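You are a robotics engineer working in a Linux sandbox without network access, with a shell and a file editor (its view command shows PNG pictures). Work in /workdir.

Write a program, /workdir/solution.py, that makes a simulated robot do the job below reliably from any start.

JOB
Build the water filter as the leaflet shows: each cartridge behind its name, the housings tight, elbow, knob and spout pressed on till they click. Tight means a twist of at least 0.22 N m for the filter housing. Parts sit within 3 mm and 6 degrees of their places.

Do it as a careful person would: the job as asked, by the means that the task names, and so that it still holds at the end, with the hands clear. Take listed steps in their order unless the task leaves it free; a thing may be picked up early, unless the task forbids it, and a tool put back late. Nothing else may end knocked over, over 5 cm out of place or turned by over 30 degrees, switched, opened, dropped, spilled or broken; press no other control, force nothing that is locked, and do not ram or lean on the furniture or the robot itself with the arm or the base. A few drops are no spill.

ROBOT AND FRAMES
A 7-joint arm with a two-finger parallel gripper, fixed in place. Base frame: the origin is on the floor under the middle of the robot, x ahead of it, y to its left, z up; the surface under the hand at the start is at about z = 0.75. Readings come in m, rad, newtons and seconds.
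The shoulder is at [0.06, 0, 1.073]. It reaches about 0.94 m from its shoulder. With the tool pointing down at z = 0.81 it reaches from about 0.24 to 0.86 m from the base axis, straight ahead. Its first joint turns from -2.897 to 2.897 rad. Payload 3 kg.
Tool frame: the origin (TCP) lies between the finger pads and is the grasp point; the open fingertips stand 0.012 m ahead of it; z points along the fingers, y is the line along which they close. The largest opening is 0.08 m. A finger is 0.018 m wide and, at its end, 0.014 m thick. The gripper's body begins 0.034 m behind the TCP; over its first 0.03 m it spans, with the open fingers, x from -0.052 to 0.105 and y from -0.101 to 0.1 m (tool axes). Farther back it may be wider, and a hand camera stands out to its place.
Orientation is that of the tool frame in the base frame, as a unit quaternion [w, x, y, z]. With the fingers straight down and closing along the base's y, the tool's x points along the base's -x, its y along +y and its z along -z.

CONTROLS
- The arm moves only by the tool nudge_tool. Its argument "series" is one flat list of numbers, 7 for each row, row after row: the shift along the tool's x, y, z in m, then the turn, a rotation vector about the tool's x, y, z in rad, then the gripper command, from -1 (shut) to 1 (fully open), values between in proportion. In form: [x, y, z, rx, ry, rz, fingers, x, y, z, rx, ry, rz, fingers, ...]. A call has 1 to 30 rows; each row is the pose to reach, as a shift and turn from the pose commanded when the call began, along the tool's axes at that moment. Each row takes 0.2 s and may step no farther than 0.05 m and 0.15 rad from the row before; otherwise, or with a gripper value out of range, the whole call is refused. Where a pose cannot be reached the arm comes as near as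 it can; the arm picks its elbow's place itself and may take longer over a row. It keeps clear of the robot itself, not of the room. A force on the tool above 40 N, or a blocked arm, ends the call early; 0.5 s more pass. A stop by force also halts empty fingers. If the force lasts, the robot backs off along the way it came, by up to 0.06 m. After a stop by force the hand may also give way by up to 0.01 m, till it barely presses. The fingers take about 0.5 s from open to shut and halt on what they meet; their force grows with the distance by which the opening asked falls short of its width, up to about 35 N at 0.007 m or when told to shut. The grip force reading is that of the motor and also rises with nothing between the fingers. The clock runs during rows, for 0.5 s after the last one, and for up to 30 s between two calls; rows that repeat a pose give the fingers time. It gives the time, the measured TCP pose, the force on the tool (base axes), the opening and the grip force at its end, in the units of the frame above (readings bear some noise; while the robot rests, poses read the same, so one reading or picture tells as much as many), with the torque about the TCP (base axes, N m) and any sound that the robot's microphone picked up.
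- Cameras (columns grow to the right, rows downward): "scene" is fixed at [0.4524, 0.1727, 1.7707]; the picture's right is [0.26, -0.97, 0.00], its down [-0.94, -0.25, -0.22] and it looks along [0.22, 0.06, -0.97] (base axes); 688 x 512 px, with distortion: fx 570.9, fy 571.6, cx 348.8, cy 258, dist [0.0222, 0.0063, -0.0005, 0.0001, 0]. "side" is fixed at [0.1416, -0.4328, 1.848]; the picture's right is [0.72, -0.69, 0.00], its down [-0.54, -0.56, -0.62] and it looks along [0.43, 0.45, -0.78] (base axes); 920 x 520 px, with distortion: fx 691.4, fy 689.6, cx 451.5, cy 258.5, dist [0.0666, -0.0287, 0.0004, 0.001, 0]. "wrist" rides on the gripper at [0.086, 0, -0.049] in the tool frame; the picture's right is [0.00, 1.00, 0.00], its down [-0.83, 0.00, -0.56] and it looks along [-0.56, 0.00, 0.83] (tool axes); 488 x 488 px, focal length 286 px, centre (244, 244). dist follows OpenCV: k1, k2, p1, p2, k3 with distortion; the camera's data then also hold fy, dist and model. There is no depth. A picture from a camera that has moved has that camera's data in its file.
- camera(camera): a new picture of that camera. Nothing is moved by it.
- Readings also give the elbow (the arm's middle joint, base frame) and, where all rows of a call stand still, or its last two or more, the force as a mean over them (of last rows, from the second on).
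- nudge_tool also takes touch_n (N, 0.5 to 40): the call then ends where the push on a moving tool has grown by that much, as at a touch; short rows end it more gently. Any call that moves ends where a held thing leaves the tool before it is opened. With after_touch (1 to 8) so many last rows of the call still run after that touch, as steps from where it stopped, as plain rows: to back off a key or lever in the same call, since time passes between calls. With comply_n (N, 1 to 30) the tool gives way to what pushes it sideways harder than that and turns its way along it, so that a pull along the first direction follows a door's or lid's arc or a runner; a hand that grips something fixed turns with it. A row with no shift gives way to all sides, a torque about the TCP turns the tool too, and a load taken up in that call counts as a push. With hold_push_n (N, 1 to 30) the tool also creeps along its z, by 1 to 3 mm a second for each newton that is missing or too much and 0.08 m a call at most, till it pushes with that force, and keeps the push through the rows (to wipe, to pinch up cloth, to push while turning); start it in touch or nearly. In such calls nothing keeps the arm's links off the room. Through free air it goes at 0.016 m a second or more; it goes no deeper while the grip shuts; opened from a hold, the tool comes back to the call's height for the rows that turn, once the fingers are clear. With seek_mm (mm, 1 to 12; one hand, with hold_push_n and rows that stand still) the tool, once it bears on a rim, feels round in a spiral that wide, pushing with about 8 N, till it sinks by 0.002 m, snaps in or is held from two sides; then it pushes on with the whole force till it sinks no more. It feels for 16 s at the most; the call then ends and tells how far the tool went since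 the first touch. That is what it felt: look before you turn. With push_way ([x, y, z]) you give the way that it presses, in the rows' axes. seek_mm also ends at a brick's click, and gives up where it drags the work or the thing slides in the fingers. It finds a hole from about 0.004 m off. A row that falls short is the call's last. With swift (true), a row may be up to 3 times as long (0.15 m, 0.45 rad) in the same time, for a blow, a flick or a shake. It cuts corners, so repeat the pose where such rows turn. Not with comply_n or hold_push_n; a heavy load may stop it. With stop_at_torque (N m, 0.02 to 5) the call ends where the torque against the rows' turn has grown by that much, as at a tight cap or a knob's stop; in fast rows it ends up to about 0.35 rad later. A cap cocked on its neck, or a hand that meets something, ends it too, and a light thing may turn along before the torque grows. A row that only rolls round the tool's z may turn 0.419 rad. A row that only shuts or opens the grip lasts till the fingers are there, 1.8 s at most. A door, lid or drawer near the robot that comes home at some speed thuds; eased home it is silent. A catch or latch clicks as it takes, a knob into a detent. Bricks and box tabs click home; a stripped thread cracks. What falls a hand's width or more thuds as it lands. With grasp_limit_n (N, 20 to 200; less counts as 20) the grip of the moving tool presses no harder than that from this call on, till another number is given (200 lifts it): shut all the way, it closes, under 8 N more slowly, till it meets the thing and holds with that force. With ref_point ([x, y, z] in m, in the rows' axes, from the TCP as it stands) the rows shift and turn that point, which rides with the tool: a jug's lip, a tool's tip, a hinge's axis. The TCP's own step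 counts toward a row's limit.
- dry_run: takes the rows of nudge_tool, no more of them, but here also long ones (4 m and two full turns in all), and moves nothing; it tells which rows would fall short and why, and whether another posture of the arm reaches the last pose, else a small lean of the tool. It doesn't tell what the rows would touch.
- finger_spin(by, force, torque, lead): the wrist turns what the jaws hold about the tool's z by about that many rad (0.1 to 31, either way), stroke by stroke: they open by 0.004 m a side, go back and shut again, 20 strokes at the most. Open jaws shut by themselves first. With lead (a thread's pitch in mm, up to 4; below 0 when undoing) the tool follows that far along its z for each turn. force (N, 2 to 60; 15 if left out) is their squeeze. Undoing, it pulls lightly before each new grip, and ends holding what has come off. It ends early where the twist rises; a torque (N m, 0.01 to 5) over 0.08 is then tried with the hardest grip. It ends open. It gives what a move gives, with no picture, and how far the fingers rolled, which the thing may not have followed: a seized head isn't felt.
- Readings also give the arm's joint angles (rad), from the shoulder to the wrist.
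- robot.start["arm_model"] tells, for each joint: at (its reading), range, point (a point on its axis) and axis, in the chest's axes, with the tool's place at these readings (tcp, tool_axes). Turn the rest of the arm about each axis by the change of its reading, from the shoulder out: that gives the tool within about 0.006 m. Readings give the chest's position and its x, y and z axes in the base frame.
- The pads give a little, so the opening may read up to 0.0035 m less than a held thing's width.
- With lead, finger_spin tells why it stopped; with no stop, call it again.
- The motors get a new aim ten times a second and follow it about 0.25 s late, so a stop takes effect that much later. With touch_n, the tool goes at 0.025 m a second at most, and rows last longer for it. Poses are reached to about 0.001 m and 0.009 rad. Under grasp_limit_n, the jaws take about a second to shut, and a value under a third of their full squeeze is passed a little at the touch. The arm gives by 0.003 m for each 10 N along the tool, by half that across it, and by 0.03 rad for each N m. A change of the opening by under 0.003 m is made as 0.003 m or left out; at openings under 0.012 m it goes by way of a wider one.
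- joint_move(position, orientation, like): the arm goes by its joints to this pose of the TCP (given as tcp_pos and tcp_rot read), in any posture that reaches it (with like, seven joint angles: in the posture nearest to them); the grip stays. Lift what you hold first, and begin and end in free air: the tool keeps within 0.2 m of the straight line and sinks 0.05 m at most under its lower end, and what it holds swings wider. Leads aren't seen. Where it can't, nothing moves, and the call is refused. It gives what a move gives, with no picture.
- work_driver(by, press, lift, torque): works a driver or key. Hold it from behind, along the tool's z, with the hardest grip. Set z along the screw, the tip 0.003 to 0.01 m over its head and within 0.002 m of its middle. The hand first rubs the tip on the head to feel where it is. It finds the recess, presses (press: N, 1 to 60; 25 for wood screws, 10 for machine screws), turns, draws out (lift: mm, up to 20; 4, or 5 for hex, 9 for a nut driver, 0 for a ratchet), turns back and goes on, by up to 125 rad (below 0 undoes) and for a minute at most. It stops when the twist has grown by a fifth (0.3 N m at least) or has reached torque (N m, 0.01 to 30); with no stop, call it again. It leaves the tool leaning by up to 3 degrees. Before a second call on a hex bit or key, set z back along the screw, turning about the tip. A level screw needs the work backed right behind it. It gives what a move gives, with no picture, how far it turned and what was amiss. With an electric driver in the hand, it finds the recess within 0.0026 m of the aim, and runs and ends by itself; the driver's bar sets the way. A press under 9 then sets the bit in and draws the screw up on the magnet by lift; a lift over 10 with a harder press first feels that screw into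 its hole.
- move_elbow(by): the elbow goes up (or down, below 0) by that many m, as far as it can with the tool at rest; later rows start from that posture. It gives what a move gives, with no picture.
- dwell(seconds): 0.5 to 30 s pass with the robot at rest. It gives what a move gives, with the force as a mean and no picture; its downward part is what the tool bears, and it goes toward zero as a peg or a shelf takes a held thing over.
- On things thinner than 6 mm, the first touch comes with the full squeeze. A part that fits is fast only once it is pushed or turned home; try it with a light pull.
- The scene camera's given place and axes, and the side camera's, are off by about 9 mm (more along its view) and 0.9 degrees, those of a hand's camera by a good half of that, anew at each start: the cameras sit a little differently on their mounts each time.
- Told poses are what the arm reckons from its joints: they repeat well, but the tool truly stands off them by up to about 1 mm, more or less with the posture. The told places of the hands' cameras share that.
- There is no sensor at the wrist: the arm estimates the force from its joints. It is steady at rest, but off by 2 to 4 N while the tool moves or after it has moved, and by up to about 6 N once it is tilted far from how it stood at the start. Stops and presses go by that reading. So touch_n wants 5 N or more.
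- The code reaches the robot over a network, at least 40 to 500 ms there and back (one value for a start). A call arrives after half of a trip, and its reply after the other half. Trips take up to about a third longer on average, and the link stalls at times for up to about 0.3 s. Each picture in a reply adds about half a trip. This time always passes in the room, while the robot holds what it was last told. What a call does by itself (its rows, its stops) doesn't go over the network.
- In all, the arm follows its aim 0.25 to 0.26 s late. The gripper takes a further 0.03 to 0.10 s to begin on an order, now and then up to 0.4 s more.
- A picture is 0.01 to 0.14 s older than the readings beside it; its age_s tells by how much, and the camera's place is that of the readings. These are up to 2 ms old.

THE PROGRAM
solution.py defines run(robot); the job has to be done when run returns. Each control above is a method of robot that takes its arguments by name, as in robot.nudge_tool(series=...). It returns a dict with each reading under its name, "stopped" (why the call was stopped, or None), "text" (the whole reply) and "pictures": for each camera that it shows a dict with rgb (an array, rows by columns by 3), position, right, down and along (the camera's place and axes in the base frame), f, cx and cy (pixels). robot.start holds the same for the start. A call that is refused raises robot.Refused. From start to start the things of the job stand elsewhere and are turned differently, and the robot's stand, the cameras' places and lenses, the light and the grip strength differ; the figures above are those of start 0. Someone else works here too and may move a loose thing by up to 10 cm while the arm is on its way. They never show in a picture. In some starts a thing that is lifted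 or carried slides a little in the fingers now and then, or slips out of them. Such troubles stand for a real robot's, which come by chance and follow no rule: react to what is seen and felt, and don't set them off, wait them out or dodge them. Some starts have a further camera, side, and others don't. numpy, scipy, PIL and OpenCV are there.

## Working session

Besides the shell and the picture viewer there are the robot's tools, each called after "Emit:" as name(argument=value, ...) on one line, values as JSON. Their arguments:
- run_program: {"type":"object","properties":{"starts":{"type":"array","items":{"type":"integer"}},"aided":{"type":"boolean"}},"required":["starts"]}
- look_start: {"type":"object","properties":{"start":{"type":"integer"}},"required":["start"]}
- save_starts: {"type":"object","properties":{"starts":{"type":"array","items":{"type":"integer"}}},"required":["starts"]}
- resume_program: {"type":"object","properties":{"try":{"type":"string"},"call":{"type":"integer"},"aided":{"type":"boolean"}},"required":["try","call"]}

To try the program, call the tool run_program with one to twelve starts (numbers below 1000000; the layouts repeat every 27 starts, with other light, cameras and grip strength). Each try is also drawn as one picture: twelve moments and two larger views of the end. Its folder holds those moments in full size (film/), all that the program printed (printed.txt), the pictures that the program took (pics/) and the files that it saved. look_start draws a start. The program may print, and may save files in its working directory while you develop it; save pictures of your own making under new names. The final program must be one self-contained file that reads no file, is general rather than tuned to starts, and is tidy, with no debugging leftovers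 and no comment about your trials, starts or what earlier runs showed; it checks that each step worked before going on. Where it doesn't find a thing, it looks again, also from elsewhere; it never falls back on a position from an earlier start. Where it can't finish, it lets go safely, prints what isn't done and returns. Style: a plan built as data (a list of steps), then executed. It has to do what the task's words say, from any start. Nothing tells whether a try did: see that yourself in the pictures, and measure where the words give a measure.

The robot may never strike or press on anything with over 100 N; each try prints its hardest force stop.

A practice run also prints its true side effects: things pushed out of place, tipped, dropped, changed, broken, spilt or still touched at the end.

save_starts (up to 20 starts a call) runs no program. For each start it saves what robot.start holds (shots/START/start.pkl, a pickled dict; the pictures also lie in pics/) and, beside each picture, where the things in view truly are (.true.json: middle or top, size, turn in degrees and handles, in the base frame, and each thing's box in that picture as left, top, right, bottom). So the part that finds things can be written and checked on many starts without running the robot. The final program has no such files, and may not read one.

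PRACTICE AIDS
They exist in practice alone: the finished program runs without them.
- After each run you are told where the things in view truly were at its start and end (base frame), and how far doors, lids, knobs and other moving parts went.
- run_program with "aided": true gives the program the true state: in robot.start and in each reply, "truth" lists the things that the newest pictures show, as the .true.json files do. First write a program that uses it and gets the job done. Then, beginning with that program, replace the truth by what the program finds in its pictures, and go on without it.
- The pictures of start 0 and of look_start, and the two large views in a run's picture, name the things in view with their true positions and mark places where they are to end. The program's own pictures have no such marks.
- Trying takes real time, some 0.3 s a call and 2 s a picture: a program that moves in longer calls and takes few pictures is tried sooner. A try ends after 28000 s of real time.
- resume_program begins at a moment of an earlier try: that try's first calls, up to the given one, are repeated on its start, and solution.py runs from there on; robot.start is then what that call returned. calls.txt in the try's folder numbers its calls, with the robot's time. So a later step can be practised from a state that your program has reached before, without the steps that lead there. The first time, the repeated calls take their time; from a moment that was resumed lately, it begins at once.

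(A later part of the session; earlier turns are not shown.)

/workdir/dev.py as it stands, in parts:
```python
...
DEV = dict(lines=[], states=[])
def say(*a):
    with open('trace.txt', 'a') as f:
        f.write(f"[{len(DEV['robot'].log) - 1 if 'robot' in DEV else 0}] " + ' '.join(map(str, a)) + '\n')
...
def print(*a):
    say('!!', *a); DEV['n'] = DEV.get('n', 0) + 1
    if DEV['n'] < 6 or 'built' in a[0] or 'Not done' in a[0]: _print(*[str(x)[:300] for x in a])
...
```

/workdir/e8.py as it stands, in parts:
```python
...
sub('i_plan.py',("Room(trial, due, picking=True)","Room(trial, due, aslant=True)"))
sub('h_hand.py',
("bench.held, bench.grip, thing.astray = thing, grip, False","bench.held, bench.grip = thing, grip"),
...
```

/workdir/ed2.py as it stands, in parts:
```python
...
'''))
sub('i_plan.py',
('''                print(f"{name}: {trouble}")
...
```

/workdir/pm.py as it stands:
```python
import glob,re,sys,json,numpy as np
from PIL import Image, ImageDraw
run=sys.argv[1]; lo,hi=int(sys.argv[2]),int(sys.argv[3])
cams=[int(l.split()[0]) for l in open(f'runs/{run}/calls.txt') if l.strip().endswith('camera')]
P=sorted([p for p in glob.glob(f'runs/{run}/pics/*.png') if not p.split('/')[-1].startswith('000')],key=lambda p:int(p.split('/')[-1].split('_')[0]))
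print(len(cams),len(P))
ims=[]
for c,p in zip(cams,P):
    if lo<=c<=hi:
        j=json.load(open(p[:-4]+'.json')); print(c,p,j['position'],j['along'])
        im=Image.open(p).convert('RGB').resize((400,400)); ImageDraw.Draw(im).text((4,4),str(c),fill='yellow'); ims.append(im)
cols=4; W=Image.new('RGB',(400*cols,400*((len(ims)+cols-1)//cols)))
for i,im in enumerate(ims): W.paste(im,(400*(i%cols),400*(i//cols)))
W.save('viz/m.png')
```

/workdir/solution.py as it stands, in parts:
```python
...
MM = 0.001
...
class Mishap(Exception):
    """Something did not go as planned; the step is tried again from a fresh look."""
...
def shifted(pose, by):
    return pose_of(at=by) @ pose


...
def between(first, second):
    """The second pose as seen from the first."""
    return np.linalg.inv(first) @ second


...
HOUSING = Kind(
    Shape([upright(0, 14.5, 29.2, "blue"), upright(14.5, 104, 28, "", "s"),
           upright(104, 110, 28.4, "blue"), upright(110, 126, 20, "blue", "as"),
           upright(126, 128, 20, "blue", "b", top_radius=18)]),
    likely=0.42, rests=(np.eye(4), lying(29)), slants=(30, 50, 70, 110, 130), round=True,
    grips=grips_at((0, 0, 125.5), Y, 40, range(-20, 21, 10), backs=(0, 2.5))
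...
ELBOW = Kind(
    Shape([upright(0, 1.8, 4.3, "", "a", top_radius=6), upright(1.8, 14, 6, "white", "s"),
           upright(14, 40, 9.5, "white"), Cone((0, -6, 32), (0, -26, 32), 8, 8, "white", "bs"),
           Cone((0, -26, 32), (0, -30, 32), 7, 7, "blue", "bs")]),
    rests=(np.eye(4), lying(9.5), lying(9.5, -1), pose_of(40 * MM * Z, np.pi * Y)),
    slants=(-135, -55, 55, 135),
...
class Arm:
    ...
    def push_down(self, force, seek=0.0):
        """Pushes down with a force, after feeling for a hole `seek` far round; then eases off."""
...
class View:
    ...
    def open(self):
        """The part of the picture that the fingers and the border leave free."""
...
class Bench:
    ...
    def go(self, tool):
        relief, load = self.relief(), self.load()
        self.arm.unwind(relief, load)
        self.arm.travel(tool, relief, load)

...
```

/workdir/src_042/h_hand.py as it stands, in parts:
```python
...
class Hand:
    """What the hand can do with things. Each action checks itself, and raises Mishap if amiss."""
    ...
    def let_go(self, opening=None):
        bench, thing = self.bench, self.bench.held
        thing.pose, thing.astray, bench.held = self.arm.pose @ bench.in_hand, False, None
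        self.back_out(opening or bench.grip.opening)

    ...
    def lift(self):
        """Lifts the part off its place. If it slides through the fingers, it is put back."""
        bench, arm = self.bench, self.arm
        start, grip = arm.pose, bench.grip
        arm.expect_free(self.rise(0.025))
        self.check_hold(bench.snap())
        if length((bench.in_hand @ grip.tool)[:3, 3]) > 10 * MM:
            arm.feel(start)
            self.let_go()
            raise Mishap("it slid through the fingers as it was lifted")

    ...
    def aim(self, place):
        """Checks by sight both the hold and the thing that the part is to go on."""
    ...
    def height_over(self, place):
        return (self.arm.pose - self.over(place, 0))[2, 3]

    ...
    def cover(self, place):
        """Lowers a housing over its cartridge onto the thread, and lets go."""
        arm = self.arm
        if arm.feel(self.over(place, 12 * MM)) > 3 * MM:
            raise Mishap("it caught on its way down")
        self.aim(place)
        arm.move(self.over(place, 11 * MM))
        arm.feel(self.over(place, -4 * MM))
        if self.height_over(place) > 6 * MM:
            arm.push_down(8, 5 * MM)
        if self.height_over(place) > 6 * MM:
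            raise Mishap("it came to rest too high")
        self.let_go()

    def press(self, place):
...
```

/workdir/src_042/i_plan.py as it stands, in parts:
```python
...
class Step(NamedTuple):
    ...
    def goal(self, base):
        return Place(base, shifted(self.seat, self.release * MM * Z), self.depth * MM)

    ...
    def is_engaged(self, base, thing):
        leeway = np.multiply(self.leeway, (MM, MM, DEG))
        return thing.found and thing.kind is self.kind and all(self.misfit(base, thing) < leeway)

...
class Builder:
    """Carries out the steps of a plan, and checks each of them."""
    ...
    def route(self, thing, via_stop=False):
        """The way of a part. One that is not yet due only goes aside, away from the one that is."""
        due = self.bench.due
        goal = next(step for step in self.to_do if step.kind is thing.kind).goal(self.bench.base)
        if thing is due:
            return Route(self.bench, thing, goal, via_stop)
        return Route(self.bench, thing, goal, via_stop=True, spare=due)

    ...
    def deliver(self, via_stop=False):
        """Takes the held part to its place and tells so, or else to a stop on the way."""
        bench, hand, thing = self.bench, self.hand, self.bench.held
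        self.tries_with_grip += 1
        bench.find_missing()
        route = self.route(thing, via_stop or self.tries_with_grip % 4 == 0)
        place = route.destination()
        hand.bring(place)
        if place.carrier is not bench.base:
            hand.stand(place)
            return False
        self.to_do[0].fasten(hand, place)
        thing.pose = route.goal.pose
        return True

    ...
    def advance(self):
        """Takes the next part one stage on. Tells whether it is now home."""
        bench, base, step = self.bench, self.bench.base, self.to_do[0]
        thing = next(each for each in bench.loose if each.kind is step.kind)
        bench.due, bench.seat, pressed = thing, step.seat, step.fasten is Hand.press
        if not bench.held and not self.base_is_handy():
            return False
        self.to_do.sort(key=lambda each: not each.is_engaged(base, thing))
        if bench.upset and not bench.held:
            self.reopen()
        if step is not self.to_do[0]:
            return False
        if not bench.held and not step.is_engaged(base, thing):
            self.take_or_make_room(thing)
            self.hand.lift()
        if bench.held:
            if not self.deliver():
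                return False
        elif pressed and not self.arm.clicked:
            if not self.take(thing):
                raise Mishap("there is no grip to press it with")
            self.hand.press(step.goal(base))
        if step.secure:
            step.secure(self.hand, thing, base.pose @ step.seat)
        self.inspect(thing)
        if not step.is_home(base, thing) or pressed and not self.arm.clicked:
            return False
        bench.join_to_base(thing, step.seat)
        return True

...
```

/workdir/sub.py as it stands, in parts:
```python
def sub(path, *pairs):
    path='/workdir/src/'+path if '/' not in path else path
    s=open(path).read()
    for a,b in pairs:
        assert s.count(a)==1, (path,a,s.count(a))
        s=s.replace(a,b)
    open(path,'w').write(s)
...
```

```bash
cd /workdir; export OMP_NUM_THREADS=1; python - <<'EOF'
from sub import *
sub('h_hand.py',
('''        """Lowers a housing over its cartridge onto the thread, and lets go."""''',
'''        """Lowers a housing over its cartridge and lets go; a push could jam it on the thread."""'''),
('''        if self.height_over(place) > 6 * MM:
            arm.push_down(8, 5 * MM)
        if self.height_over(place) > 6 * MM:
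            raise Mishap("it came to rest too high")
        self.let_go()
''','''        self.let_go()
'''))
sub('i_plan.py',
('''        thing.pose = route.goal.pose
''','''        if (thing.pose - route.goal.pose)[2, 3] < 6 * MM:
            thing.pose = route.goal.pose
'''),
('''        if step.secure:
            step.secure(''','''        if step.secure and step.is_engaged(base, thing):
            step.secure('''))
EOF
awk 'length>100' src/*.py; cat > inject3.py <<'EOF'


# ---- fault injection: housings are believed 9 mm higher in the hand, or are set 3 mm aside ----
_cover = Hand.cover
def cover(self, place):
    n = DEV['covers'] = DEV.get('covers', 0) + 1
    b = self.bench; aim = self.aim
    def wrong(place):
        aim(place)
        off = [(0, 0, 9), (3.5, 0, 0), (0, 3, 4)][(n - 1) % 3]
        pose = shifted(self.arm.pose @ b.in_hand, np.array(off) * MM)
        b.grip = b.grip._replace(tool=between(pose, self.arm.pose)); say('INJECT', off)
    self.aim = wrong
    try: _cover(self, place)
    finally: del self.aim
PLAN = [s._replace(fasten=cover) if s.kind is HOUSING else s for s in PLAN]
_do = Builder.do
Builder.do = lambda self, step: step.kind is not ELBOW and _do(self, step)
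EOF
cat src/*.py dev.py inject3.py > solution.py; python -c "import solution"; python - <<'EOF'
L=[l.split() for l in open('runs/042_start135/calls.txt') if l[0].isdigit()]
print([l[0] for l in L if l[3]=='dwell'])
EOF
```

```text
['217']
```

Emit:
run_program(starts=[136,139], aided=true)

```text
start 136: the program ran to its end; ended at 1390 s after 510 calls; force stops 0; side effects: none; picture: runs/043_start136/film.png
truly, at the start (base frame, m): filter base middle [0.642, 0.096, 0.779], turned -32.0 degrees; seal ring middle [0.575, 0.315, 0.768], turned 92.0 degrees; sediment cartridge middle [0.785, 0.418, 0.803], turned 155.0 degrees; seal ring middle [0.673, 0.318, 0.768], turned 92.0 degrees; carbon cartridge middle [0.572, 0.415, 0.803], turned 92.0 degrees; seal ring middle [0.771, 0.321, 0.768], turned 92.0 degrees; mineral cartridge middle [0.689, 0.423, 0.803], turned 6.0 degrees; filter housing middle [0.574, -0.128, 0.822], turned -171.0 degrees; filter housing middle [0.658, -0.118, 0.822], turned 91.0 degrees; filter housing middle [0.763, -0.135, 0.822], turned 34.0 degrees; inlet elbow middle [0.549, -0.225, 0.78], turned -89.0 degrees; valve knob middle [0.648, -0.224, 0.768], turned 91.0 degrees; filter spout middle [0.744, -0.223, 0.844], turned -89.0 degrees; housing board middle [0.659, -0.166, 0.762], turned -89.0 degrees
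truly, at the end (base frame, m): filter base middle [0.639, 0.095, 0.779], turned -32.0 degrees; seal ring middle [0.58, 0.166, 0.78], turned -13.0 degrees; sediment cartridge middle [0.58, 0.166, 0.837], turned 18.0 degrees; seal ring middle [0.654, 0.119, 0.78], turned -45.0 degrees; carbon cartridge middle [0.654, 0.119, 0.837], turned 51.0 degrees; seal ring middle [0.728, 0.072, 0.78], turned -76.0 degrees; mineral cartridge middle [0.728, 0.072, 0.837], turned 81.0 degrees; filter housing middle [0.654, 0.119, 0.846], turned -130.0 degrees; filter housing middle [0.58, 0.166, 0.846], turned 47.0 degrees; filter housing middle [0.728, 0.072, 0.846], turned 121.0 degrees; inlet elbow middle [0.549, -0.225, 0.78], turned -89.0 degrees; valve knob middle [0.648, -0.224, 0.768], turned 91.0 degrees; filter spout middle [0.743, -0.224, 0.844], turned -90.0 degrees; filter leaflet middle [0.945, 0.097, 0.883], turned -90.0 degrees; cartridge board middle [0.671, 0.366, 0.758], turned -88.0 degrees; housing board middle [0.659, -0.166, 0.762], turned -89.0 degrees
carbon cartridge: the part slipped from the fingers
mineral cartridge: the part slipped from the fingers
housing: the part slipped from the fingers
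Not done: elbow, knob, spout

start 139: the program ran to its end; ended at 1130 s after 422 calls; force stops 0; side effects: none; picture: runs/043_start139/film.png
truly, at the start (base frame, m): filter base middle [0.616, 0.14, 0.779], turned -44.0 degrees; seal ring middle [0.568, 0.373, 0.768], turned 91.0 degrees; sediment cartridge middle [0.763, 0.476, 0.803], turned 91.0 degrees; seal ring middle [0.666, 0.375, 0.768], turned 91.0 degrees; carbon cartridge middle [0.567, 0.473, 0.803], turned 91.0 degrees; seal ring middle [0.764, 0.376, 0.768], turned 91.0 degrees; mineral cartridge middle [0.649, 0.462, 0.803], turned -61.0 degrees; filter housing middle [0.566, -0.116, 0.822], turned 20.0 degrees; filter housing middle [0.648, -0.099, 0.822], turned 94.0 degrees; filter housing middle [0.746, -0.093, 0.822], turned 94.0 degrees; inlet elbow middle [0.559, -0.232, 0.767], turned -43.0 degrees; valve knob middle [0.656, -0.203, 0.768], turned -149.0 degrees; filter spout middle [0.739, -0.2, 0.844], turned -87.0 degrees; checked towel middle [0.655, -0.35, 0.773], its own corners [[0.659, -0.344, 0.751], [0.725, -0.278, 0.756], [0.62, -0.344, 0.78], [0.524, -0.327, 0.751]], 20% lying open; housing board middle [0.651, -0.147, 0.762], turned -86.0 degrees
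truly, at the end (base frame, m): filter base middle [0.616, 0.141, 0.779], turned -44.0 degrees; seal ring middle [0.699, 0.1, 0.78], turned 92.0 degrees; sediment cartridge middle [0.573, 0.221, 0.837], turned -58.0 degrees; seal ring middle [0.573, 0.223, 0.78], turned 167.0 degrees; carbon cartridge middle [0.636, 0.161, 0.837], turned -179.0 degrees; seal ring middle [0.635, 0.161, 0.78], turned -44.0 degrees; mineral cartridge middle [0.699, 0.1, 0.837], turned -30.0 degrees; filter housing middle [0.699, 0.099, 0.846], turned 6.0 degrees; filter housing middle [0.636, 0.161, 0.846], turned 21.0 degrees; filter housing middle [0.573, 0.222, 0.846], turned -115.0 degrees; inlet elbow middle [0.559, -0.232, 0.767], turned -43.0 degrees; valve knob middle [0.656, -0.203, 0.768], turned -149.0 degrees; filter spout middle [0.738, -0.2, 0.844], turned -87.0 degrees; filter leaflet middle [0.953, 0.137, 0.883], turned -90.0 degrees; cartridge board middle [0.665, 0.423, 0.758], turned -89.0 degrees; housing board middle [0.651, -0.147, 0.762], turned -86.0 degrees
Not done: elbow, knob, spout
```

```bash
cd /workdir; cat src/*.py > solution.py; for n in 136 139; do echo == $n; awk '/STEP housing/{p=1} p' runs/043_start$n/trace.txt | grep -E "INJECT|feel left|finger_spin|inspect|!!|STEP|REOPEN" | cut -c1-230; done; tail -1 runs/043_start136/trace.txt
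```

```text
== 136
[336] STEP housing t=767 cpu 86 rss 356
[347] !! housing: the part slipped from the fingers
[359]   inspect sediment cartridge [0.9, -1.1] 1.0 sup [0.61] err[0.5, 0.3, -0.4] z0.792 t0
[359] STEP carbon cartridge t=820 cpu 92 rss 356
[363]   inspect carbon cartridge [0.9, -1.3] 0.7 sup [0.77] err[0.3, -1.7, -0.8] z0.792 t0
[363] STEP mineral cartridge t=831 cpu 93 rss 356
[369]   inspect mineral cartridge [0.4, -0.7] 0.7 sup [0.73] err[-0.1, 0.1, -0.6] z0.792 t0
[369] STEP housing t=843 cpu 94 rss 356
[397] INJECT (0, 0, 9)
[400]   feel left 14.1
[407]   inspect housing [1.0, 7.3] 0.5 sup [0.72] err[-0.3, -0.2, 0.6] z0.788 t0
[413]     finger_spin {'by': 16, 'force': 30, 'torque': 0.32, 'lead': 3.0} z=0.9119 F [-0.6, 0.3, 0.1] w 0.0592 fingers rolled: 16.005 | strokes: 6
[414]     finger_spin {'by': 16, 'force': 30, 'torque': 0.32, 'lead': 3.0} z=0.9109 F [0.0, -0.2, -0.2] w 0.0602 fingers rolled: 2.897 | strokes: 3 | stopped: the twist at the wrist rose to the torque asked for
[421]   inspect housing [0.4, 1.4] 0.4 sup [0.74] err[0.3, -0.7, 0.7] z0.782 t0
[421] STEP housing t=1038 cpu 102 rss 356
[445] INJECT (3.5, 0, 0)
[448]   feel left 5.0
[456]     finger_spin {'by': 16, 'force': 30, 'torque': 0.32, 'lead': 3.0} z=0.9111 F [-0.7, 0.4, -0.7] w 0.0598 fingers rolled: 16.005 | strokes: 7
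[457]     finger_spin {'by': 16, 'force': 30, 'torque': 0.32, 'lead': 3.0} z=0.9097 F [0.2, 1.0, 0.4] w 0.0595 fingers rolled: 2.775 | strokes: 4 | stopped: the twist at the wrist rose to the torque asked for
[466]   inspect housing [0.5, 0.5] 0.1 sup [0.72] err[0.2, -0.5, 0.3] z0.782 t0
[466] STEP housing t=1217 cpu 107 rss 356
[493] INJECT (0, 3, 4)
[496]   feel left 7.9
[501]   feel left 1.6
[502]     finger_spin {'by': 16, 'force': 30, 'torque': 0.32, 'lead': 3.0} z=0.9108 F [-0.1, -1.2, 0.8] w 0.0598 fingers rolled: 16.005 | strokes: 6
[503]     finger_spin {'by': 16, 'force': 30, 'torque': 0.32, 'lead': 3.0} z=0.9101 F [0.0, -0.3, 0.3] w 0.0592 fingers rolled: 2.827 | strokes: 3 | stopped: the twist at the wrist rose to the torque asked for
[509]   inspect housing [1.4, -0.2] 0.8 sup [0.71] err[0.3, -0.3, 0.4] z0.782 t0
[510] !! Not done: elbow, knob, spout
== 139
[288] STEP housing t=608 cpu 71 rss 356
[311] INJECT (0, 0, 9)
[314]   feel left 14.9
[321]   inspect housing [0.5, 6.1] 0.2 sup [0.61] err[0.7, 1.1, 0.9] z0.788 t0
[326]     finger_spin {'by': 16, 'force': 30, 'torque': 0.32, 'lead': 3.0} z=0.9120 F [0.6, -0.8, 0.5] w 0.0588 fingers rolled: 16.005 | strokes: 6
[327]     finger_spin {'by': 16, 'force': 30, 'torque': 0.32, 'lead': 3.0} z=0.9113 F [0.1, 0.0, -0.5] w 0.0588 fingers rolled: 3.002 | strokes: 3 | stopped: the twist at the wrist rose to the torque asked for
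[333]   inspect housing [0.3, 0.5] 0.3 sup [0.6] err[1.0, 1.0, 1.0] z0.782 t0
[333] STEP housing t=785 cpu 76 rss 356
[360] INJECT (3.5, 0, 0)
[363]   feel left 5.7
[371]     finger_spin {'by': 16, 'force': 30, 'torque': 0.32, 'lead': 3.0} z=0.9109 F [0.7, 0.0, 0.0] w 0.0602 fingers rolled: 16.005 | strokes: 7
[372]     finger_spin {'by': 16, 'force': 30, 'torque': 0.32, 'lead': 3.0} z=0.9096 F [0.2, 0.2, -0.4] w 0.0598 fingers rolled: 2.758 | strokes: 3 | stopped: the twist at the wrist rose to the torque asked for
[380]   inspect housing [0.4, 0.6] 0.2 sup [0.56] err[1.1, 0.8, 1.5] z0.782 t0
[380] STEP housing t=967 cpu 82 rss 356
[402] INJECT (0, 3, 4)
[405]   feel left 6.6
[412]     finger_spin {'by': 16, 'force': 30, 'torque': 0.32, 'lead': 3.0} z=0.9115 F [0.1, 0.4, -0.3] w 0.0588 fingers rolled: 16.005 | strokes: 7
[413]     finger_spin {'by': 16, 'force': 30, 'torque': 0.32, 'lead': 3.0} z=0.9106 F [0.5, -0.5, -1.5] w 0.0588 fingers rolled: 3.089 | strokes: 4 | stopped: the twist at the wrist rose to the torque asked for
[421]   inspect housing [1.5, 0.1] 0.6 sup [0.58] err[0.2, 1.7, 1.5] z0.782 t0
[422] !! Not done: elbow, knob, spout
[510] END cpu 111 rss 356
```

```bash
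cd /workdir; export OMP_NUM_THREADS=1; python pm.py 042_start135 210 236 | tail -3
```

```text
227 runs/042_start135/pics/264_wrist.png [0.4797, 0.5761, 1.0525] [0.28, -0.5823, -0.7632]
230 runs/042_start135/pics/268_wrist.png [0.6878, 0.5157, 1.0931] [-0.3983, -0.3198, -0.8597]
234 runs/042_start135/pics/272_wrist.png [0.6522, -0.2611, 1.1315] [0.3376, -0.0289, -0.9408]
```

View /workdir/viz/m.png

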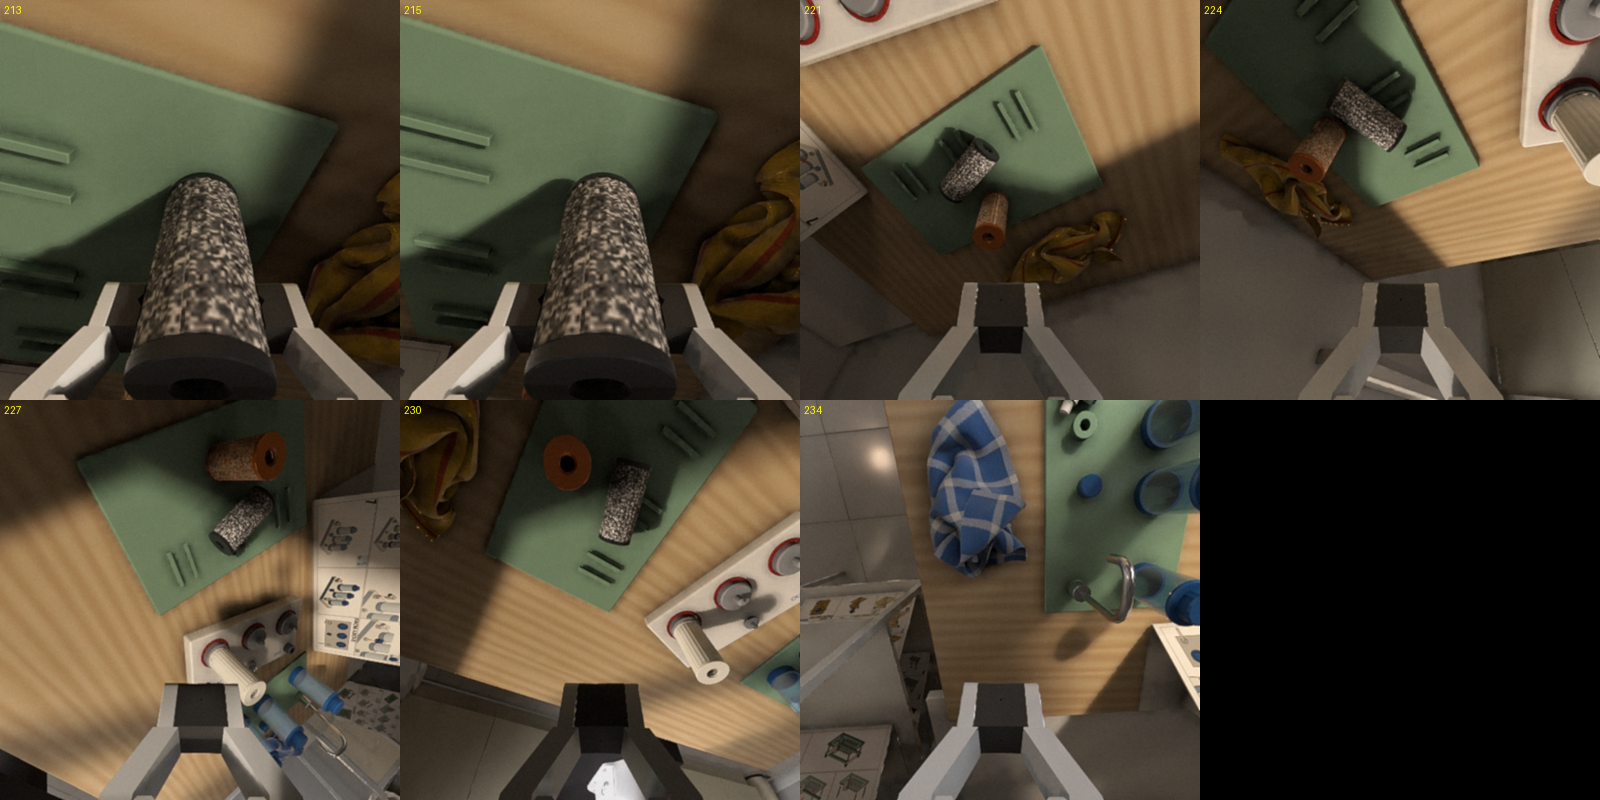

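```bash
cd /workdir && cat src/*.py | diff - solution.py && echo same && wc -l solution.py && awk 'length>100' solution.py | wc -l && OMP_NUM_THREADS=1 python -c "import solution; print('ok')" && diff -r src src_042; ls; ls tries 2>/dev/null | tail -20
```

```text
same
2419 solution.py
0
ok
diff -r src/h_hand.py src_042/h_hand.py
194c194
<         """Lowers a housing over its cartridge and lets go; a push could jam it on the thread."""
---
>         """Lowers a housing over its cartridge onto the thread, and lets go."""
200a201,204
>         if self.height_over(place) > 6 * MM:
>             arm.push_down(8, 5 * MM)
>         if self.height_over(place) > 6 * MM:
>             raise Mishap("it came to rest too high")
diff -r src/i_plan.py src_042/i_plan.py
164,165c164
<         if (thing.pose - route.goal.pose)[2, 3] < 6 * MM:
<             thing.pose = route.goal.pose
---
>         thing.pose = route.goal.pose
212c211
<         if step.secure and step.is_engaged(base, thing):
---
>         if step.secure:
cal.pkl
cam.py
cases
chk.py
col.pkl
dev.py
dv.py
e1.py
e2.py
e3.py
e4.py
e5.py
e6.py
e7.py
e8.py
e9.py
ed1.py
ed2.py
exp.py
flip.py
fs.py
g7.pkl
geo.py
h1.pkl
h2.pkl
inject.py
inject2.py
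inject3.py
lg.py
lib0.py
meas2.py
meas3.py
mk.sh
mkcase.py
mon.sh
mon.txt
montage.py
mp.py
o1.txt
o2.txt
ob.py
ob2.py
pics
pm.py
pr.py
resume.py
rp.py
runs
sh.py
shots
solution.py
src
src_017
src_018
src_020
src_021
src_025
src_026
src_033
src_036
src_038
src_042
start0
sub.py
t1.py
t10.py
t11.py
t12.py
t13.py
t14.py
t15.py
t16.py
t17.py
t18.py
t19.py
t2.py
t20.py
t21.py
t22.py
t23.py
t24.py
t25.py
t26.py
t27.py
t28.py
t29.py
t3.py
t30.py
t31.py
t32.py
t33.py
t34.py
t35.py
t36.py
t37.py
t38.py
t39.py
t4.py
t40.py
t41.py
t42.py
t43.py
t44.py
t45.py
t46.py
t47.py
t48.py
t49.py
t5.py
t50.py
t51.py
t52.py
t53.py
t54.py
t55.py
t56.py
t57.py
t58.py
t59.py
t6.py
t60.py
t61.py
t62.py
t63.py
t64.py
t65.py
t66.py
t67.py
t68.py
t7.py
t8.py
t9.py
tr.py
tv.sh
viz
vw.py
```

Emit:
run_program(starts=[144,145,146,147,148,149,150,151,152])

```text
start 144: the program ran to its end; ended at 1354 s after 545 calls; force stops 1, the hardest at 40 N; side effects: none; picture: runs/044_start144/film.png
truly, at the start (base frame, m): filter base middle [0.716, 0.148, 0.779], turned -106.0 degrees; seal ring middle [0.577, 0.374, 0.768], turned 90.0 degrees; sediment cartridge middle [0.773, 0.474, 0.803], turned 90.0 degrees; seal ring middle [0.675, 0.374, 0.768], turned 90.0 degrees; carbon cartridge middle [0.596, 0.481, 0.803], turned -103.0 degrees; seal ring middle [0.773, 0.374, 0.768], turned 90.0 degrees; mineral cartridge middle [0.675, 0.474, 0.803], turned 90.0 degrees; filter housing middle [0.561, -0.086, 0.822], turned 89.0 degrees; filter housing middle [0.653, -0.107, 0.822], turned -159.0 degrees; filter housing middle [0.751, -0.102, 0.822], turned -109.0 degrees; inlet elbow middle [0.547, -0.192, 0.78], turned -91.0 degrees; valve knob middle [0.663, -0.208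, 0.768], turned 26.0 degrees; filter spout middle [0.741, -0.196, 0.844], turned -91.0 degrees; housing board middle [0.658, -0.136, 0.762], turned -91.0 degrees; checked towel middle [0.655, -0.35, 0.773], its own corners [[0.659, -0.344, 0.751], [0.725, -0.278, 0.756], [0.62, -0.344, 0.78], [0.524, -0.327, 0.751]], 20% lying open
truly, at the end (base frame, m): filter base middle [0.716, 0.147, 0.779], turned -107.0 degrees; seal ring middle [0.767, 0.223, 0.78], turned 61.0 degrees; sediment cartridge middle [0.767, 0.223, 0.837], turned 28.0 degrees; seal ring middle [0.743, 0.139, 0.78], turned -60.0 degrees; carbon cartridge middle [0.743, 0.139, 0.837], turned 166.0 degrees; seal ring middle [0.718, 0.055, 0.78], turned -2.0 degrees; mineral cartridge middle [0.718, 0.055, 0.837], turned 163.0 degrees; filter housing middle [0.717, 0.055, 0.846], turned -109.0 degrees; filter housing middle [0.768, 0.224, 0.846], turned 138.0 degrees; filter housing middle [0.743, 0.139, 0.846], turned 18.0 degrees; inlet elbow middle [0.692, 0.267, 0.8], turned -107.0 degrees; valve knob middle [0.672, 0.161, 0.794], turned 12.0 degrees; filter spout middle [0.615, 0.065, 0.865], turned -107.0 degrees; cartridge board middle [0.675, 0.422, 0.758], turned -90.0 degrees; housing board middle [0.658, -0.135, 0.762], turned -91.0 degrees; filter leaflet middle [0.945, 0.147, 0.883], turned -90.0 degrees
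knob: the part slipped from the fingers
The water filter is built.

start 145: the program ran to its end; ended at 1953 s after 770 calls; force stops 0; side effects: none; picture: runs/044_start145/film.png
truly, at the start (base frame, m): filter base middle [0.613, -0.014, 0.779], turned 176.0 degrees; seal ring middle [0.577, 0.274, 0.768], turned 90.0 degrees; sediment cartridge middle [0.773, 0.374, 0.803], turned 90.0 degrees; seal ring middle [0.675, 0.274, 0.768], turned 90.0 degrees; carbon cartridge middle [0.577, 0.374, 0.803], turned 90.0 degrees; seal ring middle [0.773, 0.274, 0.768], turned 90.0 degrees; mineral cartridge middle [0.675, 0.374, 0.803], turned 90.0 degrees; filter housing middle [0.571, -0.175, 0.822], turned 89.0 degrees; filter housing middle [0.669, -0.176, 0.822], turned 89.0 degrees; filter housing middle [0.767, -0.178, 0.822], turned 89.0 degrees; inlet elbow middle [0.524, -0.286, 0.767], turned -68.0 degrees; valve knob middle [0.655, -0.282, 0.768], turned 89.0 degrees; filter spout middle [0.751, -0.284, 0.844], turned -91.0 degrees; napkin middle [0.617, 0.514, 0.77], its own corners [[0.641, 0.493, 0.751], [0.505, 0.486, 0.77], [0.535, 0.532, 0.814], [0.758, 0.534, 0.756]], 21% lying open
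truly, at the end (base frame, m): filter base middle [0.612, -0.015, 0.779], turned 175.0 degrees; seal ring middle [0.698, -0.05, 0.78], turned -46.0 degrees; sediment cartridge middle [0.698, -0.05, 0.837], turned -20.0 degrees; seal ring middle [0.61, -0.042, 0.78], turned 16.0 degrees; carbon cartridge middle [0.61, -0.042, 0.837], turned 86.0 degrees; seal ring middle [0.523, -0.035, 0.78], turned 171.0 degrees; mineral cartridge middle [0.523, -0.035, 0.837], turned 27.0 degrees; filter housing middle [0.698, -0.05, 0.846], turned 45.0 degrees; filter housing middle [0.61, -0.043, 0.846], turned 160.0 degrees; filter housing middle [0.522, -0.036, 0.846], turned -154.0 degrees; inlet elbow middle [0.725, 0.032, 0.8], turned 175.0 degrees; valve knob middle [0.616, 0.031, 0.794], turned -63.0 degrees; filter spout middle [0.511, 0.066, 0.865], turned 175.0 degrees; cartridge board middle [0.678, 0.322, 0.758], turned -89.0 degrees
seal ring: the fingers did not close on it as they should
seal ring: the fingers did not close on it as they should
seal ring: the fingers did not close on it as they should
seal ring: the fingers did not close on it as they should
seal ring: the fingers did not close on it as they should
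seal ring: the fingers did not close on it as they should
seal ring: the fingers did not close on it as they should
seal ring: the fingers met something on their way to it
seal ring: the fingers met something on their way to it
seal ring: the fingers did not close on it as they should
seal ring: the fingers met something on their way to it
seal ring: the fingers did not close on it as they should
seal ring: the fingers did not close on it as they should
The water filter is built.

start 146: the program ran to its end; ended at 1490 s after 520 calls; force stops 0; side effects: none; picture: runs/044_start146/film.png
truly, at the start (base frame, m): filter base middle [0.608, -0.023, 0.779], turned -162.0 degrees; seal ring middle [0.567, 0.207, 0.768], turned 95.0 degrees; sediment cartridge middle [0.753, 0.325, 0.803], turned 95.0 degrees; seal ring middle [0.665, 0.216, 0.768], turned 95.0 degrees; carbon cartridge middle [0.537, 0.312, 0.803], turned -94.0 degrees; seal ring middle [0.762, 0.226, 0.768], turned 95.0 degrees; mineral cartridge middle [0.637, 0.314, 0.803], turned 65.0 degrees; filter housing middle [0.565, -0.215, 0.822], turned 85.0 degrees; filter housing middle [0.663, -0.223, 0.822], turned 85.0 degrees; filter housing middle [0.746, -0.248, 0.822], turned 158.0 degrees; inlet elbow middle [0.545, -0.319, 0.78], turned -95.0 degrees; valve knob middle [0.642, -0.328, 0.768], turned 85.0 degrees; filter spout middle [0.738, -0.336, 0.844], turned -95.0 degrees; housing board middle [0.659, -0.271, 0.762], turned -95.0 degrees
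truly, at the end (base frame, m): filter base middle [0.608, -0.023, 0.779], turned -163.0 degrees; seal ring middle [0.7, -0.024, 0.78], turned 68.0 degrees; sediment cartridge middle [0.7, -0.024, 0.837], turned -38.0 degrees; seal ring middle [0.616, -0.05, 0.78], turned -97.0 degrees; carbon cartridge middle [0.617, -0.05, 0.837], turned 178.0 degrees; seal ring middle [0.532, -0.076, 0.78], turned 25.0 degrees; mineral cartridge middle [0.532, -0.076, 0.837], turned 7.0 degrees; filter housing middle [0.616, -0.05, 0.846], turned -57.0 degrees; filter housing middle [0.7, -0.024, 0.846], turned -30.0 degrees; filter housing middle [0.532, -0.075, 0.846], turned -88.0 degrees; inlet elbow middle [0.695, 0.062, 0.8], turned -165.0 degrees; valve knob middle [0.595, 0.021, 0.794], turned -18.0 degrees; filter spout middle [0.483, 0.015, 0.865], turned -162.0 degrees
The water filter is built.

start 147: the program ran to its end; ended at 1586 s after 672 calls; force stops 0; side effects: none; picture: runs/044_start147/film.png
truly, at the start (base frame, m): filter base middle [0.61, 0.037, 0.779], turned 93.0 degrees; seal ring middle [0.558, 0.275, 0.768], turned 93.0 degrees; sediment cartridge middle [0.749, 0.383, 0.803], turned 93.0 degrees; seal ring middle [0.656, 0.279, 0.768], turned 93.0 degrees; carbon cartridge middle [0.554, 0.375, 0.803], turned 93.0 degrees; seal ring middle [0.754, 0.284, 0.768], turned 93.0 degrees; mineral cartridge middle [0.637, 0.369, 0.803], turned -26.0 degrees; filter housing middle [0.595, -0.155, 0.822], turned 11.0 degrees; filter housing middle [0.675, -0.18, 0.822], turned 90.0 degrees; filter housing middle [0.767, -0.165, 0.822], turned -30.0 degrees; inlet elbow middle [0.565, -0.286, 0.78], turned -90.0 degrees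; valve knob middle [0.663, -0.286, 0.768], turned 90.0 degrees; filter spout middle [0.803, -0.311, 0.763], turned -50.0 degrees
truly, at the end (base frame, m): filter base middle [0.611, 0.038, 0.779], turned 92.0 degrees; seal ring middle [0.58, 0.124, 0.78], turned 21.0 degrees; sediment cartridge middle [0.587, -0.051, 0.837], turned 20.0 degrees; seal ring middle [0.586, -0.05, 0.78], turned -107.0 degrees; carbon cartridge middle [0.584, 0.037, 0.837], turned 5.0 degrees; seal ring middle [0.583, 0.037, 0.78], turned -173.0 degrees; mineral cartridge middle [0.58, 0.124, 0.837], turned 156.0 degrees; filter housing middle [0.583, 0.037, 0.846], turned -121.0 degrees; filter housing middle [0.587, -0.051, 0.846], turned -171.0 degrees; filter housing middle [0.58, 0.125, 0.846], turned 89.0 degrees; inlet elbow middle [0.671, -0.068, 0.8], turned 92.0 degrees; valve knob middle [0.657, 0.04, 0.794], turned 138.0 degrees; filter spout middle [0.68, 0.15, 0.865], turned 94.0 degrees; filter leaflet middle [0.951, 0.026, 0.883], turned -91.0 degrees; cartridge board middle [0.654, 0.327, 0.758], turned -87.0 degrees
spout: it did not find its way in
The water filter is built.

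start 148: the program ran to its end; ended at 1699 s after 683 calls; force stops 0; side effects: none; picture: runs/044_start148/film.png
truly, at the start (base frame, m): filter base middle [0.726, 0.099, 0.779], turned -177.0 degrees; seal ring middle [0.627, 0.324, 0.768], turned 90.0 degrees; sediment cartridge middle [0.84, 0.422, 0.803], turned -40.0 degrees; seal ring middle [0.725, 0.324, 0.768], turned 90.0 degrees; carbon cartridge middle [0.623, 0.439, 0.803], turned 50.0 degrees; seal ring middle [0.823, 0.324, 0.768], turned 90.0 degrees; mineral cartridge middle [0.74, 0.436, 0.803], turned -170.0 degrees; filter housing middle [0.61, -0.127, 0.822], turned 86.0 degrees; filter housing middle [0.708, -0.135, 0.822], turned 86.0 degrees; filter housing middle [0.806, -0.143, 0.822], turned 86.0 degrees; inlet elbow middle [0.59, -0.232, 0.78], turned -94.0 degrees; valve knob middle [0.688, -0.24, 0.768], turned 86.0 degrees; filter spout middle [0.8, -0.228, 0.768], turned 176.0 degrees; housing board middle [0.704, -0.183, 0.762], turned -94.0 degrees; checked towel middle [0.704, -0.4, 0.773], its own corners [[0.709, -0.394, 0.751], [0.775, -0.328, 0.756], [0.67, -0.394, 0.78], [0.573, -0.378, 0.751]], 20% lying open
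truly, at the end (base frame, m): filter base middle [0.65, 0.089, 0.779], turned 177.0 degrees; seal ring middle [0.736, 0.056, 0.78], turned 146.0 degrees; sediment cartridge middle [0.736, 0.057, 0.837], turned -166.0 degrees; seal ring middle [0.648, 0.06, 0.78], turned -17.0 degrees; carbon cartridge middle [0.649, 0.061, 0.837], turned 32.0 degrees; seal ring middle [0.561, 0.065, 0.78], turned -76.0 degrees; mineral cartridge middle [0.561, 0.066, 0.837], turned -126.0 degrees; filter housing middle [0.737, 0.056, 0.846], turned -134.0 degrees; filter housing middle [0.649, 0.061, 0.846], turned 77.0 degrees; filter housing middle [0.561, 0.065, 0.846], turned -142.0 degrees; inlet elbow middle [0.761, 0.139, 0.8], turned 177.0 degrees; valve knob middle [0.653, 0.135, 0.794], turned -76.0 degrees; filter spout middle [0.546, 0.167, 0.865], turned 177.0 degrees; cartridge board middle [0.726, 0.373, 0.758], turned -90.0 degrees
housing: the housing could not be made out
The water filter is built.

start 149: the program ran to its end; ended at 2685 s after 1297 calls; force stops 0; side effects: none; picture: runs/044_start149/film.png
truly, at the start (base frame, m): filter base middle [0.609, -0.297, 0.779], turned 141.0 degrees; seal ring middle [0.678, -0.099, 0.768], turned 50.0 degrees; sediment cartridge middle [0.888, -0.127, 0.803], turned 0.0 degrees; seal ring middle [0.754, -0.162, 0.768], turned 50.0 degrees; carbon cartridge middle [0.742, -0.023, 0.803], turned 50.0 degrees; seal ring middle [0.829, -0.225, 0.768], turned 50.0 degrees; mineral cartridge middle [0.818, -0.085, 0.803], turned 50.0 degrees; filter housing middle [0.354, -0.408, 0.822], turned 52.0 degrees; filter housing middle [0.431, -0.469, 0.822], turned 52.0 degrees; filter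 housing middle [0.523, -0.523, 0.822], turned -165.0 degrees; inlet elbow middle [0.28, -0.471, 0.767], turned 174.0 degrees; valve knob middle [0.357, -0.545, 0.768], turned 52.0 degrees; filter spout middle [0.446, -0.628, 0.763], turned -87.0 degrees; cartridge board middle [0.784, -0.125, 0.758], turned -130.0 degrees
truly, at the end (base frame, m): filter base middle [0.571, -0.289, 0.779], turned 140.0 degrees; seal ring middle [0.62, -0.367, 0.78], turned 27.0 degrees; sediment cartridge middle [0.62, -0.366, 0.837], turned 64.0 degrees; seal ring middle [0.553, -0.31, 0.78], turned -20.0 degrees; carbon cartridge middle [0.553, -0.31, 0.837], turned 71.0 degrees; seal ring middle [0.486, -0.254, 0.78], turned 123.0 degrees; mineral cartridge middle [0.486, -0.253, 0.837], turned -5.0 degrees; filter housing middle [0.485, -0.254, 0.846], turned -64.0 degrees; filter housing middle [0.553, -0.31, 0.846], turned -4.0 degrees; filter housing middle [0.62, -0.366, 0.846], turned 66.0 degrees; inlet elbow middle [0.689, -0.315, 0.8], turned 140.0 degrees; valve knob middle [0.494, 0.005, 0.76], turned -87.0 degrees; filter spout middle [0.446, -0.629, 0.763], turned -109.0 degrees; cartridge board middle [0.784, -0.125, 0.758], turned -130.0 degrees
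knob: it has slid in the fingers
knob: it did not find its way in
knob: it did not find its way in
knob: it did not find its way in
knob: it did not find its way in
knob: it did not find its way in
Not done: knob, spout

start 150: the program ran to its end; ended at 1415 s after 562 calls; force stops 0; side effects: none; picture: runs/044_start150/film.png
truly, at the start (base frame, m): filter base middle [0.626, 0.127, 0.779], turned -170.0 degrees; seal ring middle [0.556, 0.302, 0.768], turned 97.0 degrees; sediment cartridge middle [0.738, 0.426, 0.803], turned 97.0 degrees; seal ring middle [0.654, 0.314, 0.768], turned 97.0 degrees; carbon cartridge middle [0.544, 0.401, 0.803], turned 97.0 degrees; seal ring middle [0.751, 0.326, 0.768], turned 97.0 degrees; mineral cartridge middle [0.651, 0.426, 0.803], turned -98.0 degrees; filter housing middle [0.569, -0.13, 0.822], turned 90.0 degrees; filter housing middle [0.667, -0.129, 0.822], turned 90.0 degrees; filter housing middle [0.755, -0.134, 0.822], turned 78.0 degrees; inlet elbow middle [0.558, -0.236, 0.78], turned -90.0 degrees; valve knob middle [0.673, -0.246, 0.768], turned -97.0 degrees; filter spout middle [0.752, -0.235, 0.844], turned -90.0 degrees; housing board middle [0.668, -0.177, 0.762], turned -90.0 degrees
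truly, at the end (base frame, m): filter base middle [0.625, 0.126, 0.779], turned -171.0 degrees; seal ring middle [0.717, 0.113, 0.78], turned 168.0 degrees; sediment cartridge middle [0.716, 0.113, 0.837], turned 151.0 degrees; seal ring middle [0.63, 0.099, 0.78], turned 76.0 degrees; carbon cartridge middle [0.63, 0.099, 0.837], turned 17.0 degrees; seal ring middle [0.543, 0.084, 0.78], turned -56.0 degrees; mineral cartridge middle [0.542, 0.084, 0.837], turned 76.0 degrees; filter housing middle [0.716, 0.112, 0.846], turned -79.0 degrees; filter housing middle [0.63, 0.098, 0.846], turned -92.0 degrees; filter housing middle [0.543, 0.084, 0.846], turned -157.0 degrees; inlet elbow middle [0.723, 0.199, 0.8], turned -170.0 degrees; valve knob middle [0.618, 0.171, 0.794], turned -119.0 degrees; filter spout middle [0.507, 0.18, 0.865], turned -172.0 degrees; cartridge board middle [0.648, 0.362, 0.758], turned -83.0 degrees
housing: the part slipped from the fingers
The water filter is built.

start 151: the program ran to its end; ended at 1548 s after 593 calls; force stops 0; side effects: none; picture: runs/044_start151/film.png
truly, at the start (base frame, m): filter base middle [0.674, 0.143, 0.779], turned 1.0 degrees; seal ring middle [0.567, 0.314, 0.768], turned 92.0 degrees; sediment cartridge middle [0.758, 0.423, 0.803], turned 92.0 degrees; seal ring middle [0.665, 0.319, 0.768], turned 92.0 degrees; carbon cartridge middle [0.562, 0.414, 0.803], turned 92.0 degrees; seal ring middle [0.763, 0.323, 0.768], turned 92.0 degrees; mineral cartridge middle [0.66, 0.419, 0.803], turned 92.0 degrees; filter housing middle [0.563, -0.151, 0.822], turned 20.0 degrees; filter housing middle [0.645, -0.14, 0.822], turned 91.0 degrees; filter housing middle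 [0.763, -0.141, 0.822], turned -103.0 degrees; inlet elbow middle [0.537, -0.248, 0.78], turned -89.0 degrees; valve knob middle [0.635, -0.246, 0.768], turned 91.0 degrees; filter spout middle [0.791, -0.259, 0.763], turned -23.0 degrees; cartridge board middle [0.663, 0.367, 0.758], turned -88.0 degrees; napkin middle [0.617, 0.564, 0.77], its own corners [[0.641, 0.543, 0.751], [0.505, 0.536, 0.77], [0.535, 0.582, 0.814], [0.758, 0.584, 0.756]], 21% lying open
truly, at the end (base frame, m): filter base middle [0.673, 0.142, 0.779], turned 1.0 degrees; seal ring middle [0.586, 0.17, 0.78], turned 28.0 degrees; sediment cartridge middle [0.586, 0.169, 0.837], turned -117.0 degrees; seal ring middle [0.673, 0.171, 0.78], turned 35.0 degrees; carbon cartridge middle [0.674, 0.171, 0.837], turned -118.0 degrees; seal ring middle [0.761, 0.171, 0.78], turned 63.0 degrees; mineral cartridge middle [0.761, 0.171, 0.837], turned -163.0 degrees; filter housing middle [0.673, 0.17, 0.846], turned -51.0 degrees; filter housing middle [0.585, 0.169, 0.846], turned 63.0 degrees; filter housing middle [0.761, 0.172, 0.846], turned 126.0 degrees; inlet elbow middle [0.566, 0.085, 0.8], turned 2.0 degrees; valve knob middle [0.674, 0.096, 0.794], turned -88.0 degrees; filter spout middle [0.782, 0.071, 0.865], turned 1.0 degrees; filter leaflet middle [0.947, 0.088, 0.883], turned -91.0 degrees; housing board middle [0.646, -0.188, 0.762], turned -89.0 degrees
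housing: it has slid in the fingers
spout: the part slipped from the fingers
The water filter is built.

start 152: the program ran to its end; ended at 1351 s after 518 calls; force stops 0; side effects: none; picture: runs/044_start152/film.png
truly, at the start (base frame, m): filter base middle [0.647, 0.001, 0.779], turned -133.0 degrees; seal ring middle [0.558, 0.226, 0.768], turned 90.0 degrees; sediment cartridge middle [0.754, 0.326, 0.803], turned 90.0 degrees; seal ring middle [0.656, 0.226, 0.768], turned 90.0 degrees; carbon cartridge middle [0.558, 0.326, 0.803], turned 90.0 degrees; seal ring middle [0.754, 0.226, 0.768], turned 90.0 degrees; mineral cartridge middle [0.656, 0.326, 0.803], turned 90.0 degrees; filter housing middle [0.562, -0.223, 0.822], turned 89.0 degrees; filter housing middle [0.671, -0.212, 0.822], turned 16.0 degrees; filter housing middle [0.758, -0.228, 0.822], turned 89.0 degrees; inlet elbow middle [0.547, -0.329, 0.78], turned -91.0 degrees; valve knob middle [0.645, -0.331, 0.768], turned 89.0 degrees; filter spout middle [0.742, -0.334, 0.844], turned -91.0 degrees; napkin middle [0.616, 0.464, 0.77], its own corners [[0.641, 0.444, 0.751], [0.505, 0.436, 0.77], [0.535, 0.482, 0.814], [0.758, 0.484, 0.756]], 21% lying open; cartridge board middle [0.656, 0.274, 0.758], turned -90.0 degrees
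truly, at the end (base frame, m): filter base middle [0.647, -0.001, 0.779], turned -133.0 degrees; seal ring middle [0.667, -0.021, 0.78], turned 121.0 degrees; sediment cartridge middle [0.727, 0.044, 0.837], turned 62.0 degrees; seal ring middle [0.726, 0.044, 0.78], turned -144.0 degrees; carbon cartridge middle [0.667, -0.02, 0.837], turned 2.0 degrees; seal ring middle [0.607, -0.084, 0.78], turned 2.0 degrees; mineral cartridge middle [0.607, -0.085, 0.837], turned 3.0 degrees; filter housing middle [0.667, -0.02, 0.846], turned -56.0 degrees; filter housing middle [0.727, 0.044, 0.846], turned -82.0 degrees; filter housing middle [0.607, -0.085, 0.846], turned -117.0 degrees; inlet elbow middle [0.679, 0.116, 0.8], turned -134.0 degrees; valve knob middle [0.613, 0.03, 0.794], turned 31.0 degrees; filter spout middle [0.52, -0.031, 0.865], turned -133.0 degrees; housing board middle [0.659, -0.274, 0.762], turned -91.0 degrees
The water filter is built.
```

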